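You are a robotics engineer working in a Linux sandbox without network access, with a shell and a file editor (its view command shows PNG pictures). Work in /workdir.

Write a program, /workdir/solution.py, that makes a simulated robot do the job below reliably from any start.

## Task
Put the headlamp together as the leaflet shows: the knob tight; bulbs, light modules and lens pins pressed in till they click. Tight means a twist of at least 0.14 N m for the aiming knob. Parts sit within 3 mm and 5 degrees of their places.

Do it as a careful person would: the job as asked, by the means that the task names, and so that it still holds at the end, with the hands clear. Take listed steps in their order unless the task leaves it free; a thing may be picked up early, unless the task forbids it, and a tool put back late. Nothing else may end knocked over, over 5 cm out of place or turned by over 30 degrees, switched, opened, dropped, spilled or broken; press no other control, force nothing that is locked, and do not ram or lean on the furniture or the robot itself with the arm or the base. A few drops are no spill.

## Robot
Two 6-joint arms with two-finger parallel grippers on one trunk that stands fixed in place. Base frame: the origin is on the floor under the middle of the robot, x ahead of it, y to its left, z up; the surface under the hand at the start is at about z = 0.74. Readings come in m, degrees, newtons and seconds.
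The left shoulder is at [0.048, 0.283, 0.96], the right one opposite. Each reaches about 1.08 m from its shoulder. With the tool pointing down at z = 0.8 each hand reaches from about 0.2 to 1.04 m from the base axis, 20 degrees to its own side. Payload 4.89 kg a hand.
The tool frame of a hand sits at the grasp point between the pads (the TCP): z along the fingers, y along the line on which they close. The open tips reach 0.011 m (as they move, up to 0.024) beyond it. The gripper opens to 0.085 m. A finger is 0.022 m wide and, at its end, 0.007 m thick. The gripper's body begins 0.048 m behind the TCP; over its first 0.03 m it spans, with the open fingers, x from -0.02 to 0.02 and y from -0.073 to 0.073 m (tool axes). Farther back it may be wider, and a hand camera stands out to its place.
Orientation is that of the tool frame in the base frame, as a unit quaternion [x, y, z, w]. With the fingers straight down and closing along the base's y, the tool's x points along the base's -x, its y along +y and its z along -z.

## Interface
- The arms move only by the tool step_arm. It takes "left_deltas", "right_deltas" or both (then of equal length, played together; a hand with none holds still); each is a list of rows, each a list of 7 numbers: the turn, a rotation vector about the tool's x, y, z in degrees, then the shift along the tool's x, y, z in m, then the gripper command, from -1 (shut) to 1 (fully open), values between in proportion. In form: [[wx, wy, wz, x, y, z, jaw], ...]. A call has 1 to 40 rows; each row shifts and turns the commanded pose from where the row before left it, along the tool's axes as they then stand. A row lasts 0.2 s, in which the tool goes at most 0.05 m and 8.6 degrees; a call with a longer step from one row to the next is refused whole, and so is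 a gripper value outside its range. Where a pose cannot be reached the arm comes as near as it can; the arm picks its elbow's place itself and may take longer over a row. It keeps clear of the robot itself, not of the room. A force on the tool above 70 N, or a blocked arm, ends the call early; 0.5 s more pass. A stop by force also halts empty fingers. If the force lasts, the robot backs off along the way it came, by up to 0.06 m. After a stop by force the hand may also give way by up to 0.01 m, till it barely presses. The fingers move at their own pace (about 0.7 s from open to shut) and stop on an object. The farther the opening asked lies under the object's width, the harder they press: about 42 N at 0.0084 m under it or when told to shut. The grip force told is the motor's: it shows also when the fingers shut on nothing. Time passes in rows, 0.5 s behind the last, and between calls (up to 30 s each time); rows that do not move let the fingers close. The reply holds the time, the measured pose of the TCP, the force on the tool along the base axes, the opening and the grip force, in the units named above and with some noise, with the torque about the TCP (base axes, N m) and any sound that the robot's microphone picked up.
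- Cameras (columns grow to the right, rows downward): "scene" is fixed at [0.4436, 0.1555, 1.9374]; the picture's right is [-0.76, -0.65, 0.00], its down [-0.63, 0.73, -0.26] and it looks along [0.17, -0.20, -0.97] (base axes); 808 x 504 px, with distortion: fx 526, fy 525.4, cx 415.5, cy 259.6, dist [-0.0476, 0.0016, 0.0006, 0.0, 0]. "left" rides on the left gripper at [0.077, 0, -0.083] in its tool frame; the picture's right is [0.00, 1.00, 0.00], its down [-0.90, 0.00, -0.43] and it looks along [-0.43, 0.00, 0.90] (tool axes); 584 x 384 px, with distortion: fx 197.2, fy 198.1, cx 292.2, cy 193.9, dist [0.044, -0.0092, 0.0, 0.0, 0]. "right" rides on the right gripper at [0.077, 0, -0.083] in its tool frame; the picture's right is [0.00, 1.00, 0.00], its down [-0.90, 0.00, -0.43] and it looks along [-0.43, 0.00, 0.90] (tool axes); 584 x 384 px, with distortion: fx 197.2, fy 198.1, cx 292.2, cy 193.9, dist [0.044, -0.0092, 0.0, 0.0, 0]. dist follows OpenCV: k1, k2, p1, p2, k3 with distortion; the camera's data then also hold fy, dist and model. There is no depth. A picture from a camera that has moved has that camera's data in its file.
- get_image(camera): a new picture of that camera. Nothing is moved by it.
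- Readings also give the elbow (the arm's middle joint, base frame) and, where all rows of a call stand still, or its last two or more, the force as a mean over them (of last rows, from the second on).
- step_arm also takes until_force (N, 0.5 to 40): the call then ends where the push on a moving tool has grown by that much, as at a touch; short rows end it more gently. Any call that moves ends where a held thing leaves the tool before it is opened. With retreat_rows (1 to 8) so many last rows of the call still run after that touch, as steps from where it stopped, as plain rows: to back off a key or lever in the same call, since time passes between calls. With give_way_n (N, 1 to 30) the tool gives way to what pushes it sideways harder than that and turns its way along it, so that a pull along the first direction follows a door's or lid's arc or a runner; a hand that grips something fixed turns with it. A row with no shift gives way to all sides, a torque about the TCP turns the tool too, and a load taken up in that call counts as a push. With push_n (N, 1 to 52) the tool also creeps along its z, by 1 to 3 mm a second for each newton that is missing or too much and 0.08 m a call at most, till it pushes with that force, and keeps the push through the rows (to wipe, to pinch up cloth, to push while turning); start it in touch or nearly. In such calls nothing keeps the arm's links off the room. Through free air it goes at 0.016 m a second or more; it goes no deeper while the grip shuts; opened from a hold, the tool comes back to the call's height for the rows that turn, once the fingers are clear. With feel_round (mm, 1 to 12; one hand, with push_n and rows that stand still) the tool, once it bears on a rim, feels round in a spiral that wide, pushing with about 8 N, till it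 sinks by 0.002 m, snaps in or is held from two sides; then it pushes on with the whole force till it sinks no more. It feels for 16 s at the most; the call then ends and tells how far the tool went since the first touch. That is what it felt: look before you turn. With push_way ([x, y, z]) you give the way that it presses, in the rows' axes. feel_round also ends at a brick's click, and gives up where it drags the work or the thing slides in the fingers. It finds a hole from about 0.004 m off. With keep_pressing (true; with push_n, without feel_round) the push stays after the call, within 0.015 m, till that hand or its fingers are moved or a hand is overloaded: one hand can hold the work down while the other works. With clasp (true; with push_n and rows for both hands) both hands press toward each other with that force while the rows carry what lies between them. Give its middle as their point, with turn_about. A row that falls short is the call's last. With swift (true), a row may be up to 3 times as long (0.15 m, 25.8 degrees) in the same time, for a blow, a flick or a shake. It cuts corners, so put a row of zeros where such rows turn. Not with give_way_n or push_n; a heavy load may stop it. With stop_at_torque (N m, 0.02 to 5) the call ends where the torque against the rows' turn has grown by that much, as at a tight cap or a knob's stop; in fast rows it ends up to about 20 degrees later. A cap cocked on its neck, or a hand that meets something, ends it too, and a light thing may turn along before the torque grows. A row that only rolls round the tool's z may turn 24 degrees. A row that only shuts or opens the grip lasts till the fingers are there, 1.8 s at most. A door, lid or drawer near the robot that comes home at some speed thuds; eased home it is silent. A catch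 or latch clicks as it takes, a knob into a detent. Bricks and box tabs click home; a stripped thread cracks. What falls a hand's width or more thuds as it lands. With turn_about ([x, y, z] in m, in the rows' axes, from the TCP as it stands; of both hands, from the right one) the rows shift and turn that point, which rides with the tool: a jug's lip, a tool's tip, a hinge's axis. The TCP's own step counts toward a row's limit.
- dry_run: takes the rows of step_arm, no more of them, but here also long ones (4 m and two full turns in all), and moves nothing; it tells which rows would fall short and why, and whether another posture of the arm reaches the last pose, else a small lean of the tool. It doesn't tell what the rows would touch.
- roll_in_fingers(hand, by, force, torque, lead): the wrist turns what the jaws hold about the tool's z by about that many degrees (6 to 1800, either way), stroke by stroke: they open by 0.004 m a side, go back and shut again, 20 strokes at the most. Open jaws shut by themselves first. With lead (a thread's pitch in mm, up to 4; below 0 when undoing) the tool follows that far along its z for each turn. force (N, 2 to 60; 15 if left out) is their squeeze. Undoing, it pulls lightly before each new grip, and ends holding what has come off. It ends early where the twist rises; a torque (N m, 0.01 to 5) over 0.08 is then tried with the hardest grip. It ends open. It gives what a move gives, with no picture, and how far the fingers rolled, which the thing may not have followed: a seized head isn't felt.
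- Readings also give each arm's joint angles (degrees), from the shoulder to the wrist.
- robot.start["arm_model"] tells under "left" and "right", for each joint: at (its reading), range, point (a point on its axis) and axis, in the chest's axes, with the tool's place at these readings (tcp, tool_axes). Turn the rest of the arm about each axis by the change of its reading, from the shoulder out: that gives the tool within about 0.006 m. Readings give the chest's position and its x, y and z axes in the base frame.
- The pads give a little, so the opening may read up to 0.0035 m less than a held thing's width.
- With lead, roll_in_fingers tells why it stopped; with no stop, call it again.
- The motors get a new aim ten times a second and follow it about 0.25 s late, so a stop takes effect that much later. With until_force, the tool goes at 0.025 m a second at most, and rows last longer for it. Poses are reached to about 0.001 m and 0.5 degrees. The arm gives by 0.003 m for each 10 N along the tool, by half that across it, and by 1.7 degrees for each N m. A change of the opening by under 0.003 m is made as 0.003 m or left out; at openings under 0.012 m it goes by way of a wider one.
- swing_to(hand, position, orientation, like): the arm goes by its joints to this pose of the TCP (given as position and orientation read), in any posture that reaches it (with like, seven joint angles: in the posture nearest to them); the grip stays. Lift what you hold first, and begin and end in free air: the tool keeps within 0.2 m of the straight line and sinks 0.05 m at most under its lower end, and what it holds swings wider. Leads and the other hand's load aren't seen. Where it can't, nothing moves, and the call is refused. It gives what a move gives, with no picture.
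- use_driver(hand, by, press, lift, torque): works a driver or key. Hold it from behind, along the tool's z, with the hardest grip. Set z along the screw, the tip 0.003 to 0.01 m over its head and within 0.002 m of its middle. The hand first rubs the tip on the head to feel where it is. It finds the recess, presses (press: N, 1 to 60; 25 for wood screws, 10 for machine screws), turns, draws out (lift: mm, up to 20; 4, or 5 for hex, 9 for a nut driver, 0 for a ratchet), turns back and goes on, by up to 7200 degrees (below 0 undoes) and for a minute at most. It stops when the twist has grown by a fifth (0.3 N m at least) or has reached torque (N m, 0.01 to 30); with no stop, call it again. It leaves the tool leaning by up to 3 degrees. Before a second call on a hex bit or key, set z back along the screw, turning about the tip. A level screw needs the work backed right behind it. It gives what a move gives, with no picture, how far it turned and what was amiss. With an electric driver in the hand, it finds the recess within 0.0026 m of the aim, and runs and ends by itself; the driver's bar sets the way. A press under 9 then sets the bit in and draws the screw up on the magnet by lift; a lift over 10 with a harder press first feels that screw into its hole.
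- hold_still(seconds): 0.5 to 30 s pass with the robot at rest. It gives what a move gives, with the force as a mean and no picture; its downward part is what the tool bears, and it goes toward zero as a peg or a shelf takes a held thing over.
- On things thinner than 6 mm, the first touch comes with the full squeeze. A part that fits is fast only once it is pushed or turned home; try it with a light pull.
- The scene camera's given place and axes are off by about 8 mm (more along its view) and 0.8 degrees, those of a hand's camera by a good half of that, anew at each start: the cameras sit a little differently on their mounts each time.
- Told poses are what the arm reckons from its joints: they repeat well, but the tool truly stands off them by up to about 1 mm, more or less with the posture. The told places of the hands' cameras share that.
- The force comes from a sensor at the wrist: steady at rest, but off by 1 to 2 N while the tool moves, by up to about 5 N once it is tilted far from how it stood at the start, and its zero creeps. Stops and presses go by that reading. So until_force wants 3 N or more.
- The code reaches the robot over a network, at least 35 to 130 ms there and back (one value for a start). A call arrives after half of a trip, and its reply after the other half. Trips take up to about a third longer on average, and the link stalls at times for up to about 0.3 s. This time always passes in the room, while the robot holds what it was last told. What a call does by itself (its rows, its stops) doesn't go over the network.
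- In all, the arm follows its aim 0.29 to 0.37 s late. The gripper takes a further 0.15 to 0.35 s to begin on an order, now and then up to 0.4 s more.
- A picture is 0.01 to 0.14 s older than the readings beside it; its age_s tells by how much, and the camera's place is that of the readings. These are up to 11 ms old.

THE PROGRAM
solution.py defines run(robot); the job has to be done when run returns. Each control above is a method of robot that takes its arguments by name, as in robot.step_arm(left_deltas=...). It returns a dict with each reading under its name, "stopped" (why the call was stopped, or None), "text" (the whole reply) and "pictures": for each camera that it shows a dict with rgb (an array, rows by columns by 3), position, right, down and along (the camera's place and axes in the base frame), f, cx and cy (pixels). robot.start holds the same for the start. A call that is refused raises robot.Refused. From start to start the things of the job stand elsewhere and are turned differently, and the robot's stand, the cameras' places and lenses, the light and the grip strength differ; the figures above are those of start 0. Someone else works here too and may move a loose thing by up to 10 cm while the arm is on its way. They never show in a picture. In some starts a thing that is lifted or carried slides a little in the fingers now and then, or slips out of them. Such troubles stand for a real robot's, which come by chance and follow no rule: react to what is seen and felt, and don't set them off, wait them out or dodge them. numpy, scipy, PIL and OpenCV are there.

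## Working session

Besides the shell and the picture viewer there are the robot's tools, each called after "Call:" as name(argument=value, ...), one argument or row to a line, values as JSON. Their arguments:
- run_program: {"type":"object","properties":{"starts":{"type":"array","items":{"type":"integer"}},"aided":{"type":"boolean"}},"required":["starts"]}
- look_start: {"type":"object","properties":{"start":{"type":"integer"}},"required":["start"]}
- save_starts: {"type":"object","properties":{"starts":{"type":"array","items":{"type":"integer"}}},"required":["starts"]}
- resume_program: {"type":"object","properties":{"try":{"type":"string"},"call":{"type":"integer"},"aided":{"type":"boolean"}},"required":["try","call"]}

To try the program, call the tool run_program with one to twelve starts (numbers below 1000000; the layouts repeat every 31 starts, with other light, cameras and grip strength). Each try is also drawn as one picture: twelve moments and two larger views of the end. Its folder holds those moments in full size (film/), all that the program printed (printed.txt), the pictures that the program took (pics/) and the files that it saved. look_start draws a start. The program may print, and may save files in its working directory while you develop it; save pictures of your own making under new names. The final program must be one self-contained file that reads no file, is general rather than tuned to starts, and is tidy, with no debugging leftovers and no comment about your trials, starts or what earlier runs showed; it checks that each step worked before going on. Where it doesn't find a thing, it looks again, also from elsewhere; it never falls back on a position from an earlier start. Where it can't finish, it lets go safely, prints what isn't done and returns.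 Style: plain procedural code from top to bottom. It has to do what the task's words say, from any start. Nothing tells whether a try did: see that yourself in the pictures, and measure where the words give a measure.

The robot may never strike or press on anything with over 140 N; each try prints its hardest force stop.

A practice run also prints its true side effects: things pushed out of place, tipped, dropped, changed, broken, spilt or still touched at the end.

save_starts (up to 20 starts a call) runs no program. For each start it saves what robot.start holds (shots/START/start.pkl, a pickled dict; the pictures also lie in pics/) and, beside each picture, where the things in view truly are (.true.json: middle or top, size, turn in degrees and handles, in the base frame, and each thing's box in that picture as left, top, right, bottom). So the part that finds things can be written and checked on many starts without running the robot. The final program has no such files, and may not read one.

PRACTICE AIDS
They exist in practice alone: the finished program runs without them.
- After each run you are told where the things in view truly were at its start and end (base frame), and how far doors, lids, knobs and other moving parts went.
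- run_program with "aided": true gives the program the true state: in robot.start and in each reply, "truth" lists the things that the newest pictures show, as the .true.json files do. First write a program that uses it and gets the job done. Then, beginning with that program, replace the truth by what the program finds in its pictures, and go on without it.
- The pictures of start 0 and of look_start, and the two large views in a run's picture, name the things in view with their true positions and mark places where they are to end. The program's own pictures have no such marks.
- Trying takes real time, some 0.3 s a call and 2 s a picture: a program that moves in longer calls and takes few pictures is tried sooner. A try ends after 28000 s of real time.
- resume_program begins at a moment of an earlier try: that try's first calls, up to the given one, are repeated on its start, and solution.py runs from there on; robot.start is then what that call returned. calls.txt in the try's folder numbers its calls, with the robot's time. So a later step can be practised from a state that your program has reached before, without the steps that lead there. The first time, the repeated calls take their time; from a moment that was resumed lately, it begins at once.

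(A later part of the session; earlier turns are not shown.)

```bash
cd /workdir; wc -l src/*.py
```

```text
  205 src/10_shapes.py
   72 src/20_arm.py
  121 src/25_room.py
  160 src/30_motion.py
  166 src/40_views.py
   63 src/42_fit.py
  175 src/43_find.py
  140 src/45_look.py
  305 src/50_plan.py
  252 src/60_skills.py
   32 src/90_main.py
 1691 total
```

```bash
cd /workdir; cat src/10_shapes.py
```

```text
"""Assembles the headlamp as its leaflet shows.

Lengths are in mm and angles in degrees. Poses are 4x4 matrices in the bench frame: its origin lies on
the table under the middle of the housing, x points away from the robot, y to the left and z up.
"""
import contextlib
import functools

import cv2
import numpy as np
from scipy.spatial.transform import Rotation

UP = np.array([0.0, 0.0, 1.0])
S = {}  # what the program knows: robot, readings, calibration of each arm, the loose things


# ---------------------------------------------------------------- poses

def pose(p=(0, 0, 0), R=np.eye(3)):
    p, R = np.asarray(p, float), np.asarray(R, float)
    T = np.zeros(np.broadcast_shapes(p.shape[:-1], R.shape[:-2]) + (4, 4))
    T[..., :3, :3], T[..., :3, 3], T[..., 3, 3] = R, p, 1
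    return T


def turn(axis, angle):
    """Rotation matrices about the axis "x", "y" or "z"."""
    i = "xyz".index(axis)
    j, k = (i + 1) % 3, (i + 2) % 3
    a = np.radians(angle)
    R = np.zeros(np.shape(a) + (3, 3))
    R[..., i, i], R[..., j, j], R[..., k, k] = 1, np.cos(a), np.cos(a)
    R[..., j, k], R[..., k, j] = -np.sin(a), np.sin(a)
    return R


def twist(vector):
    return Rotation.from_rotvec(vector, degrees=True).as_matrix()


def angle_of(R):
    return np.degrees(np.arccos(np.clip((np.trace(R, axis1=-2, axis2=-1) - 1) / 2, -1, 1)))


def inverse(T):
    R = np.swapaxes(T[..., :3, :3], -1, -2)
    return pose(-(R @ T[..., :3, 3:])[..., 0], R)


def carry(T, points):
    return points @ np.swapaxes(T[..., :3, :3], -1, -2) + (T[..., None, :3, 3] if np.ndim(points) > 1 else T[..., :3, 3])


def shifted(T, by):
    return pose(T[..., :3, 3] + by, T[..., :3, :3])


def unit(v):
    return v / (np.linalg.norm(v, axis=-1, keepdims=True) + 1e-9)


def grid(*axes):
    return np.stack(np.meshgrid(*axes, indexing="ij"), -1).reshape(-1, len(axes)).astype(float)


# ---------------------------------------------------------------- shapes of the fixtures and the parts

def box(x, y, z0, z1, length, width, colour):
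    return "box", x, y, z0, z1, length / 2, width / 2, colour


def cone(x, y, z0, z1, bottom, top, colour):
    return "cone", x, y, z0, z1, bottom / 2, top / 2, colour


def rod(x, y, z0, z1, diameter, colour):
    return cone(x, y, z0, z1, diameter, diameter, colour)


SOCKETS = [(17, 74), (17, 0), (17, -74)]
SLOTS = [(-36, 78), (-36, 26), (-36, -26), (-36, -78)]
EARS = [(76, 70), (76, -70), (-76, 70), (-76, -70)]
STUD = (0, -147)
BULB_HOLDERS = [(-60, y) for y in (215, 290, 365)]
BOWL_HOLDERS = [(30, y) for y in (215, 290, 365)]
MODULE_HOLDERS = [(-158, y) for y in (-220, -266, -312, -358)]
PIN_HOLDERS = [(-205, y) for y in (-220, -266, -312, -358)]
TABLE = (-274, 420, -600, 600)
WHOLE_TABLE = (-290, 300, -600, 600)

HOUSING = ([box(0, -13, 0, 8, 140, 293, "wood"), box(0, 0, 8, 67, 120, 244, "dark"), box(0, -141, 8, 50, 32, 38, "dark"),
            box(0, 0, 8, 29, 138, 49, "clamp"), rod(*STUD, 50, 61.5, 5.5, "metal")]
           + [box(x, y, 45.5, 61, 32, 23.6, "dark") for x, y in EARS]
           + [box(0, 0, 36.5, 67, 108, 232, "hole")]
           + [rod(x, y, 45.5, 61, 6.5, "hole") for x, y in EARS]
           + [rod(x, y, 28, 36.5, 26.8, "hole") for x, y in SOCKETS]
           + [rod(x, y, 15, 28, 12.3, "hole") for x, y in SOCKETS]
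           + [box(x, y, 25, 36.5, 6.5, 12.4, "hole") for x, y in SLOTS])
LEFT_BOARD = ([box(-75, 290, 0, 18, 280, 220, "wood")]
              + [rod(x, y, 5, 18, 13, "hole") for x, y in BULB_HOLDERS]
              + [rod(x, y, 12, 18, 28, "hole") for x, y in BOWL_HOLDERS])
RIGHT_BOARD = ([box(-180, -300, 0, 16, 96, 220, "wood")]
               + [box(x, y, 5, 16, 7.3, 13.3, "hole") for x, y in MODULE_HOLDERS]
               + [rod(x, y, 3, 16, 6.5, "hole") for x, y in PIN_HOLDERS])
LENS_RAILS = [box(0, -325 + y, 0, 14, 142, 12, "wood") for y in (-40, 40)] + [box(0, -325, 0, 6, 16, 80, "wood")]
MASK_RAILS = [box(-175, y, 0, 14, 104, 12, "wood") for y in (-37, 37)] + [box(-177, 0, 0, 6, 16, 74, "wood")]
FIXTURES = [HOUSING, LEFT_BOARD, RIGHT_BOARD, LENS_RAILS]


def bulb(colour):
    return [rod(0, 0, -20, -8, 12, "metal"), rod(0, 0, -8, -2, 18, "black"), cone(0, 0, -2, 16, 13.4, 13.3, colour),
            cone(0, 0, 16, 19.7, 13.3, 6.5, colour)]


PARTS = {
    "leaflet": [box(0, 0, -1, 1, 302, 416, "paper")],
    "mask": ([box(0, 0, -2.5, 2.5, 118, 242, "dark")] + [rod(x, y, -5, 2.5, 59.4, "hole") for x, y in SOCKETS]
             + [box(x, y, -5, 2.5, 15.4, 27.4, "hole") for x, y in SLOTS]),
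    "clear lens": [box(0, 0, -16.5, 16.5, 128, 252, "clear")] + [box(x, y, -16.5, -10.5, 24, 24, "dark") for x, y in EARS],
    "amber cover": [rod(0, 0, -7.5, -1.5, 51, "amber"), rod(0, 0, -1.5, 7.5, 58, "amber")],
    "projector lens": [rod(0, 0, -13, -7, 51, "dark"), rod(0, 0, -7, 0, 58, "dark"), cone(0, 0, 0, 13, 47, 26, "blue")],
    "light module": [box(0, 0, -24, -14, 6, 12, "gold"), box(0, 0, -14, 12, 14, 26, "green"), box(0, 0, 12, 24, 14, 26, "white")],
    "lens pin": [rod(0, 0, -15.5, 5.5, 6, "red"), rod(0, 0, 5.5, 15.5, 16, "red")],
    "amber bulb": bulb("amber"),
    "bowl": [rod(0, 0, -18, -10, 26, "metal"), cone(0, 0, -10, 9, 26, 58, "metal"), rod(0, 0, 9, 18, 58, "metal"),
             rod(0, 0, -20, -10, 20, "hole"), cone(0, 0, -10, 9, 20, 52.7, "hole"), rod(0, 0, 9, 18, 52.7, "hole")],
    "white bulb": bulb("glass"),
    "knob": [rod(0, 0, -10, -4, 16, "white"), rod(0, 0, -4, 10, 26, "white"), rod(0, 0, -10, 10, 6.3, "hole")]}
PLATES = ("leaflet", "mask", "clear lens")
COVERS = ("amber cover", "projector lens")
BULBS = ("white bulb", "amber bulb")
CLICKING = BULBS + ("light module", "lens pin")
ROUND = COVERS + BULBS + ("bowl", "lens pin", "knob")


def turned(axis, *angles):
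    return [turn(axis, angle) for angle in angles]


# How each part can rest on a flat top, apart from its heading.
RESTS = {"mask": turned("x", 0, 7, -7), "clear lens": turned("x", 0, 5, -5), "amber cover": turned("y", 0, -25, 180),
         "projector lens": turned("y", 0, -25, -160), "bowl": turned("y", 0, -57, 180),
         "light module": turned("y", -90, 180) + turned("x", 90), "lens pin": turned("y", -90, -76, 180),
         "amber bulb": turned("y", -96, -74), "white bulb": turned("y", -96, -74), "knob": turned("y", 0, -90, 180)}

# Where each part stands upright in a holder, and where it belongs in the end.
HOLDERS = {"bowl": [(x, y, 30) for x, y in BOWL_HOLDERS], "light module": [(x, y, 30) for x, y in MODULE_HOLDERS],
           "lens pin": [(x, y, 19) for x, y in PIN_HOLDERS], **{kind: [(x, y, 26) for x, y in BULB_HOLDERS] for kind in BULBS}}
STEPS = ([("knob", (*STUD, 60))]
         + [(kind, (x, y, 36)) for kind, (x, y) in zip(("white bulb", "white bulb", "amber bulb"), SOCKETS)]
         + [("light module", (x, y, 50.5)) for x, y in SLOTS] + [("bowl", (x, y, 46)) for x, y in SOCKETS]
         + [("projector lens", (*SOCKETS[0], 71)), ("amber cover", (*SOCKETS[2], 65.5))]
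         + [("mask", (0, 0, 69.5)), ("clear lens", (0, 0, 77))] + [("lens pin", (x, y, 63)) for x, y in EARS])


def depth(shape, points):
    """Signed distance from the shape's surface, below zero inside."""
    d = np.full(points.shape[:-1], 1e3)
    for form, x, y, z0, z1, a, b, colour in shape:
        X, Y, Z = points[..., 0] - x, points[..., 1] - y, points[..., 2]
        if form == "box":
            e = np.maximum(abs(X) - a, abs(Y) - b)
        else:
            radius = a + (b - a) * np.clip((Z - z0) / (z1 - z0), 0, 1)
            e = (np.hypot(X, Y) - radius) * (z1 - z0) / np.hypot(z1 - z0, b - a)
        if colour == "hole":
            d = np.maximum(d, -np.maximum(e, np.maximum(z0 - Z, Z - z1 - 3)))
        else:
            d = np.minimum(d, np.maximum(e, np.maximum(z0 - Z, Z - z1)))
    return d


def outline(shape, eye, step):
    """Points on the edges and silhouettes that show from the eye, and their directions."""
    points, ways = [], []

    def line(p, q):
        p, q = np.array(p, float), np.array(q, float)
        n = max(1, int(np.linalg.norm(q - p) / step))
        points.append(p + (np.arange(n)[:, None] + 0.5) / n * (q - p))
        ways.append(np.tile(unit(q - p), (n, 1)))

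    for form, x, y, z0, z1, a, b, colour in shape:
        if form == "box":
            corners = [(x - a, y - b), (x + a, y - b), (x + a, y + b), (x - a, y + b)]
            for i in range(4):
                line((*corners[i - 1], z0), (*corners[i], z0))
                line((*corners[i - 1], z1), (*corners[i], z1))
                line((*corners[i], z0), (*corners[i], z1))
            continue
        for radius, z in ((a, z0), (b, z1))[:1 + (b >= a)]:
            t = np.linspace(0, 2 * np.pi, max(10, int(2 * np.pi * radius / step)), endpoint=False)
            points.append(np.c_[x + radius * np.cos(t), y + radius * np.sin(t), np.full_like(t, z)])
            ways.append(np.c_[-np.sin(t), np.cos(t), 0 * t])
        cosine = (a + (b - a) * (eye[2] - z0) / (z1 - z0)) / (np.hypot(eye[0] - x, eye[1] - y) + 1e-6)
        if colour != "hole" and abs(cosine) < 1:
            for t in np.arctan2(eye[1] - y, eye[0] - x) + np.arccos(cosine) * np.array([-1, 1]):
                line((x + a * np.cos(t), y + a * np.sin(t), z0), (x + b * np.cos(t), y + b * np.sin(t), z1))
    points, ways = np.concatenate(points), np.concatenate(ways)
    steps = np.array([1.5, 3, 5, 8, 12, 17, 23, 30, 38, 47, 58, 70, 85])
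    sight = points[:, None] + steps[:, None] * unit(eye - points)[:, None]
    seen = (abs(depth(shape, points)) < 0.3) & (depth(shape, sight).min(1) > -0.1)
    return points[seen], ways[seen]
```

```bash
cd /workdir; cat src/60_skills.py src/90_main.py
```

```text
# ---------------------------------------------------------------- taking and putting

# How far above its seat a part stands once it has found its hole, before it is pressed or screwed home.
ENTERED = {"white bulb": 4, "amber bulb": 4, "light module": 8, "lens pin": 11, "knob": 1.8}


def new_thing(kind):
    return {"kind": kind, "pose": None, "last": np.full(3, 1e4), "score": 0, "views": [], "fresh": False,
            "hand": None, "done": False, "failures": 0, "failed": [], "drags": 0, "moves": 0, "misses": 0}


def approach(thing, hand, T, width):
    """Goes to over a tool pose at the thing and looks whether it is still there. Gives the pose, set right by that look."""
    kind = thing["kind"]
    travel(hand, shifted(T, 42 * UP), width)
    thing["fresh"] = False
    view = take_view(hand)
    map_room([thing])
    if in_view(thing, [view]) > 0.4:
        fitted = fit_part(kind, thing["pose"], [view] + thing["views"], [0.3, 0.3, 3, 2, 2, 0.3], (3, 2, 1.5))
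        if agreement(kind, fitted, [view], colours=0.1)[0] < 0.22:
            raise Trouble(f"the {kind} is not where it was")
        T = fitted @ inverse(thing["pose"]) @ T
        thing["pose"] = fitted
    settle(hand, shifted(T, 42 * UP))
    return T


def drag(thing, hand, T, shift):
    """Draws the thing over the table under the shut finger tips."""
    thing["drags"] += 1
    touched, high = descend(hand, approach(thing, hand, T, 0), 4)
    if touched and high < 3:
        play(hand, along(np.array([tool(hand), shifted(tool(hand), shift)]), 4), push_n=5, push_way=straight_down(hand))
        thing.update(pose=None, last=thing["last"] + 0.7 * shift, failed=[])
    rise(hand, 30)


def pick(thing, hand, T, grasp, width, to_fit):
    kind = thing["kind"]
    map_room([thing])
    spare = max(margin for margin in MARGINS[:6] if margin == 0 or headroom(T, hand_points(width + 7)[0], margin) > 0.5)
    T = approach(thing, hand, T, min(width + 7 + spare, FULLY_OPEN))
    thing["failed"].append(T)
    touched, high = descend(hand, T, 0)
    if high > 2.2:
        raise Trouble(f"the fingers met something {high:.0f} mm over the {kind}")
    if touched:
        T = shifted(T, (high + 0.8) * UP)
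        grasp = grasp @ inverse(shifted(T, -(high + 0.8) * UP)) @ T
        move(hand, T)
    settle(hand, T)
    set_jaw(hand, 0)
    shut = opening(hand)
    if not 3 < shut < width + 2.5:
        set_jaw(hand, min(max(width, shut) + 7, FULLY_OPEN))
        raise Trouble(f"the fingers shut to {shut:.0f} mm, not on the {kind}")
    thing.update(hand=hand, grasp=grasp, width=shut, views=[], origin=T @ inverse(grasp), misses=2 * (shut < width - 3.5))
    thing["moves"], thing["to fit"] = thing["moves"] + 1, to_fit
    if move(hand, shifted(tool(hand), 12 * UP), 4, until_force=25):
        let_go(thing)
        raise Trouble(f"the {kind} does not come up")
    thing["failed"] = []


def check_grasp(thing):
    """Looks how a large thing sits in the fingers, where it may have slid or turned."""
    hand, kind = thing["hand"], thing["kind"]
    views = [take_view(hand)]
    pads = tool(hand) @ pose((tip(thing["width"]) - 5) * UP)
    expected = tool(hand) @ inverse(thing["grasp"])
    T = fit_part(kind, expected, views, [0.5, 2, 0.5, 0.7, 0.15, 0.5], (2, 1.5), pads)
    shifts = grid(np.arange(-8, 9, 1.0), [0], np.arange(-8, 9, 1.0)) @ pads[:3, :3].T
    guesses = []
    for angle in (0, -4, 4, -8, 8, -14, 14, -21, 21):
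        P = pads @ pose(R=turn("y", angle)) @ inverse(pads) @ expected
        scores = agreement(kind, P, views, shifts, 0) - np.linalg.norm(shifts, axis=1) / 200 - abs(angle) / 600
        guesses.append((scores.max(), shifted(P, shifts[scores.argmax()])))
    slid = fit_part(kind, max(guesses, key=lambda guess: guess[0])[1], views, [1, 4, 0.5, 1.5, 0.15, 1], (2, 1.5), pads)
    if agreement(kind, slid, views, colours=0)[0] > max(agreement(kind, T, views, colours=0)[0] + 0.12, 0.35):
        T = slid
    thing["grasp"] = inverse(T) @ tool(hand)


def best_place(thing, targets, near=None):
    """The best of the targets for the grasp as it is, and the tool's pose there; if given, the one nearest to a pose."""
    hand, kind, grasp = thing["hand"], thing["kind"], thing["grasp"]
    map_room()
    options = []
    for aim in targets:
        if not aim["final"] or thing["to fit"]:
            tools = look_alikes(kind, aim["pose"]) @ grasp
            lifts = (0, 1.2, 2.4) if aim["final"] or aim["pose"][2, 2] > 0.99 and kind in CLICKING else (0, 1.2, 2.4, 5, 10)
            cost = np.min([pose_costs(hand, shifted(tools, by * UP), thing["width"]) + by for by in lifts], 0) + aim["onward"]
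            cost += angle_of(tools[:, :3, :3] @ tool(hand)[:3, :3].T) / 400
            if near is not None:
                cost += 0.8 * (np.linalg.norm(tools - near, axis=(1, 2)) > 10) + angle_of(tools[:, :3, :3] @ near[:3, :3].T) / 100
            options.append((cost.min(), aim, tools[cost.argmin()]))
    cost, aim, T = min(options, key=lambda option: option[0], default=(np.inf, None, None))
    if cost == np.inf:
        raise Trouble(f"the {kind} cannot be put anywhere as it is held")
    return aim, T


def let_go(thing):
    hand = thing["hand"]
    T = tool(hand) @ inverse(thing["grasp"])
    thing.update(hand=None, pose=T, last=T[:3, 3], fresh=False)
    set_jaw(hand, min(opening(hand) + 7, FULLY_OPEN))


def stir(hand, level):
    """Slides a pin that stands in the lens's ear round and round on the housing's, till the TCP has sunk to the level."""
    angles = np.arange(0, 1500, 30)
    spiral = (0.3 + angles / 650)[:, None] * turn("z", angles)[:, :, 0]
    for first in range(0, len(angles) - 3, 3):
        if tool(hand)[2, 3] > level:
            play(hand, shifted(tool(hand), spiral[first + 1:first + 4] - spiral[first]), push_n=5, push_way=straight_down(hand))


def press_home(hand, lowest):
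    """Presses harder and harder, yielding sideways in between, till the part clicks or the TCP has sunk to the lowest level."""
    for force in (16, 28, 40, 52):
        if not S["clicked"] and tool(hand)[2, 3] > lowest:
            aside = S[hand]["bench"][:3, :3].T @ S["reply"][hand + "_contact_force"] * [1, 1, 0]
            give = np.clip(aside / 7, -2, 2) * (np.linalg.norm(aside) > 4)
            play(hand, np.array([shifted(tool(hand), give)] * 8), push_n=force, push_way=straight_down(hand))


def press_on_top(thing, hand, goal):
    """Presses a part that stands in its hole home with the shut finger tips."""
    map_room([thing])
    tools, cost = tips_on(goal[:3, 3] + S["hulls"][thing["kind"]][:, 2].max() * UP)
    T = tools[np.argmin(pose_costs(hand, tools, 0) + cost)]
    travel(hand, shifted(T, 28 * UP), 0)
    descend(hand, T, 2)
    press_home(hand, T[2, 3] - 3)
    rise(hand, 30)


def screw_tight(hand):
    """Turns the knob down its stud, with the opened fingers just over the housing's rim. Tells whether it came tight."""
    T = pose([*STUD, 67.3 + tip(38)], turn("z", np.degrees(np.arctan2(-tool(hand)[1, 0], -tool(hand)[0, 0]))) @ TOOL_DOWN)
    for _ in range(10):
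        settle(hand, T)
        reply = act("roll_in_fingers", hand=hand, by=360, force=15, torque=0.2, lead=0.3)
        S[hand]["jaw"] = opening(hand)
        if "torque asked" in (reply["stopped"] or ""):
            return True
    return False


def bring_over(thing, targets):
    """Carries the held thing to over the best of the targets. Gives that target and the tool's pose there."""
    hand = thing["hand"]
    aim, T = best_place(thing, targets)
    for _ in range(3):
        travel(hand, shifted(T, max(lift_needed(T, thing["width"], load_points(hand), 0), 20) * UP))
        if thing["kind"] in CLICKING + ("knob",):
            break
        check_grasp(thing)
        before, (aim, T) = T, best_place(thing, targets, T)
        if np.linalg.norm(T[:3, 3] - before[:3, 3]) < 20 and angle_of(T[:3, :3] @ before[:3, :3].T) < 25:
            break
    settle(hand, shifted(T, (tool(hand)[2, 3] - T[2, 3]) * UP))
    return aim, T


def put(thing, targets):
    """Puts the held thing at the best of the targets. Tells whether it is at its goal now."""
    hand, kind = thing["hand"], thing["kind"]
    aim, T = bring_over(thing, targets)
    goal, S["clicked"] = aim["pose"], False
    seat = aim["final"] or (kind in CLICKING and goal[2, 2] > 0.99)
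    entered = ENTERED.get(kind, 2.6) if aim["final"] else 3 if seat else 18
    touched, high = descend(hand, T, 4 if seat else 14)
    in_lens = 17 if aim["final"] and kind == "lens pin" else entered
    if seat and in_lens < high < 24:
        play(hand, np.array([tool(hand)] * 2), push_n=6, push_way=straight_down(hand), feel_round=3 + thing["misses"])
    if entered < tool(hand)[2, 3] - T[2, 3] < in_lens:
        stir(hand, T[2, 3] + entered)
    high = tool(hand)[2, 3] - T[2, 3]
    if (high > entered or (seat and not touched)) and not S["clicked"]:
        thing["misses"] += 1
        aim["onward"] += 1.5
        rise(hand, max(25 - high, 5))
        raise Trouble(f"the {kind} stopped {high:.1f} mm over its place")
    if aim["final"] and kind in CLICKING:
        press_home(hand, T[2, 3] - 3)
    let_go(thing)
    thing.update(pose=goal, last=goal[:3, 3], fresh=seat and not aim["final"])
    tight = aim["final"] and (kind != "knob" or screw_tight(hand))
    rise(hand, 45)
    if aim["final"] and kind in CLICKING and not S["clicked"]:
        press_on_top(thing, hand, goal)
    return tight and ((kind in CLICKING and S["clicked"]) or inspect(thing, shifted(goal, -7 * UP * (kind == "knob"))))


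def set_down(thing):
    """Puts a thing whose place in the fingers is in doubt into a holder or on open ground."""
    kind = thing["kind"]
    map_room()
    level = lying_poses(kind) + (upright_poses(kind) if kind not in CLICKING or thing["misses"] == 2 and thing["to fit"] else [])
    as_held = (tool(thing["hand"]) @ inverse(thing["grasp"]))[:3, :3]
    others = free_spots(kind, turned("y", -50) * (kind in CLICKING) + [as_held] * (kind not in PLATES), range(0, 360, 45))
    put(thing, [target(T, 0) for T in level] + [target(T, 4 + 4 * T[2, 2] ** 2) for T in others + [thing["origin"]] * (kind in PLATES)])


def inspect(thing, goal):
    """Looks whether the thing sits at its goal."""
    kind = thing["kind"]
    distance = 230 if kind in PLATES else 165
    views = look(S["hands"], goal[:3, 3], distance)
    views += look([view["hand"] for view in views], goal[:3, 3], distance, earlier=views)
    map_room([thing])
    T = refine(kind, goal, views)[1]
    there, fitted = (agreement(kind, P, views, colours=0.2)[0] for P in (goal, T))
    off, lean = np.linalg.norm(T[:3, 3] - goal[:3, 3]), np.degrees(np.arccos(min(T[2, 2], 1)))
    good = there > max(0.2, fitted - 0.06) or (fitted > 0.2 and off < 2.5 and lean < 4.5)
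    thing.update(pose=goal if good else T, last=(goal if good else T)[:3, 3])
    return good


def do_step(kind, goal):
    """Brings a part of that kind to its goal, whatever regrasps and second tries that takes."""
    targets = []
    for _ in range(24):
        thing = held("left") or held("right")
        try:
            if thing is None:
                thing = find(kind)
                thing, best, targets = next_move(thing, goal)
                if targets is None:
                    drag(thing, *best)
                    continue
                pick(thing, *best[1:])
            if thing["misses"] > 1 or abs(opening(thing["hand"]) - thing["width"]) > 2.5:
                set_down(thing)
            elif put(thing, targets):
                thing["done"] = True
                return
        except Trouble as trouble:
            print(f"{kind}: {trouble}")
            if thing:
                thing["failures"] += 1
                thing["fresh"] = False
                thing["misses"] += 2 * ("stopped" not in str(trouble))
                if thing["failures"] > 8:
                    break
    raise Stuck(f"the {kind} does not get to its place")


def finish():
    """Sets down whatever is still held and takes both hands away."""
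    for hand in SIDE:
        try:
            with contextlib.suppress(Trouble):
                if held(hand):
                    set_down(held(hand))
            if held(hand):
                descend(hand, shifted(tool(hand), -200 * UP), 0)
                let_go(held(hand))
            if not S[hand]["parked"]:
                park(hand)
        except Trouble as trouble:
            print(f"could not clear the {hand} hand: {trouble}")


def run(robot):
    S.update(robot=robot, reply=robot.start, things=[new_thing(kind) for kind, _ in STEPS], mistakes=[], clicked=False, hands=list(SIDE))
    for hand in SIDE:
        S[hand] = {"mount": pose(), "zoom": 1, "errors": np.zeros(11), "jaw": FULLY_OPEN, "parked": False, "parking": False}
    model_parts()
    model_grasps()
    steps = list(STEPS)
    try:
        get_to_know_bench()
        while steps:
            do_step(steps[0][0], pose(steps[0][1]))
            steps.pop(0)
    except (Trouble, Stuck) as trouble:
        print(trouble)
    finish()
    print("not done: " + ", ".join(kind for kind, _ in steps) if steps else "the headlamp is put together")
```

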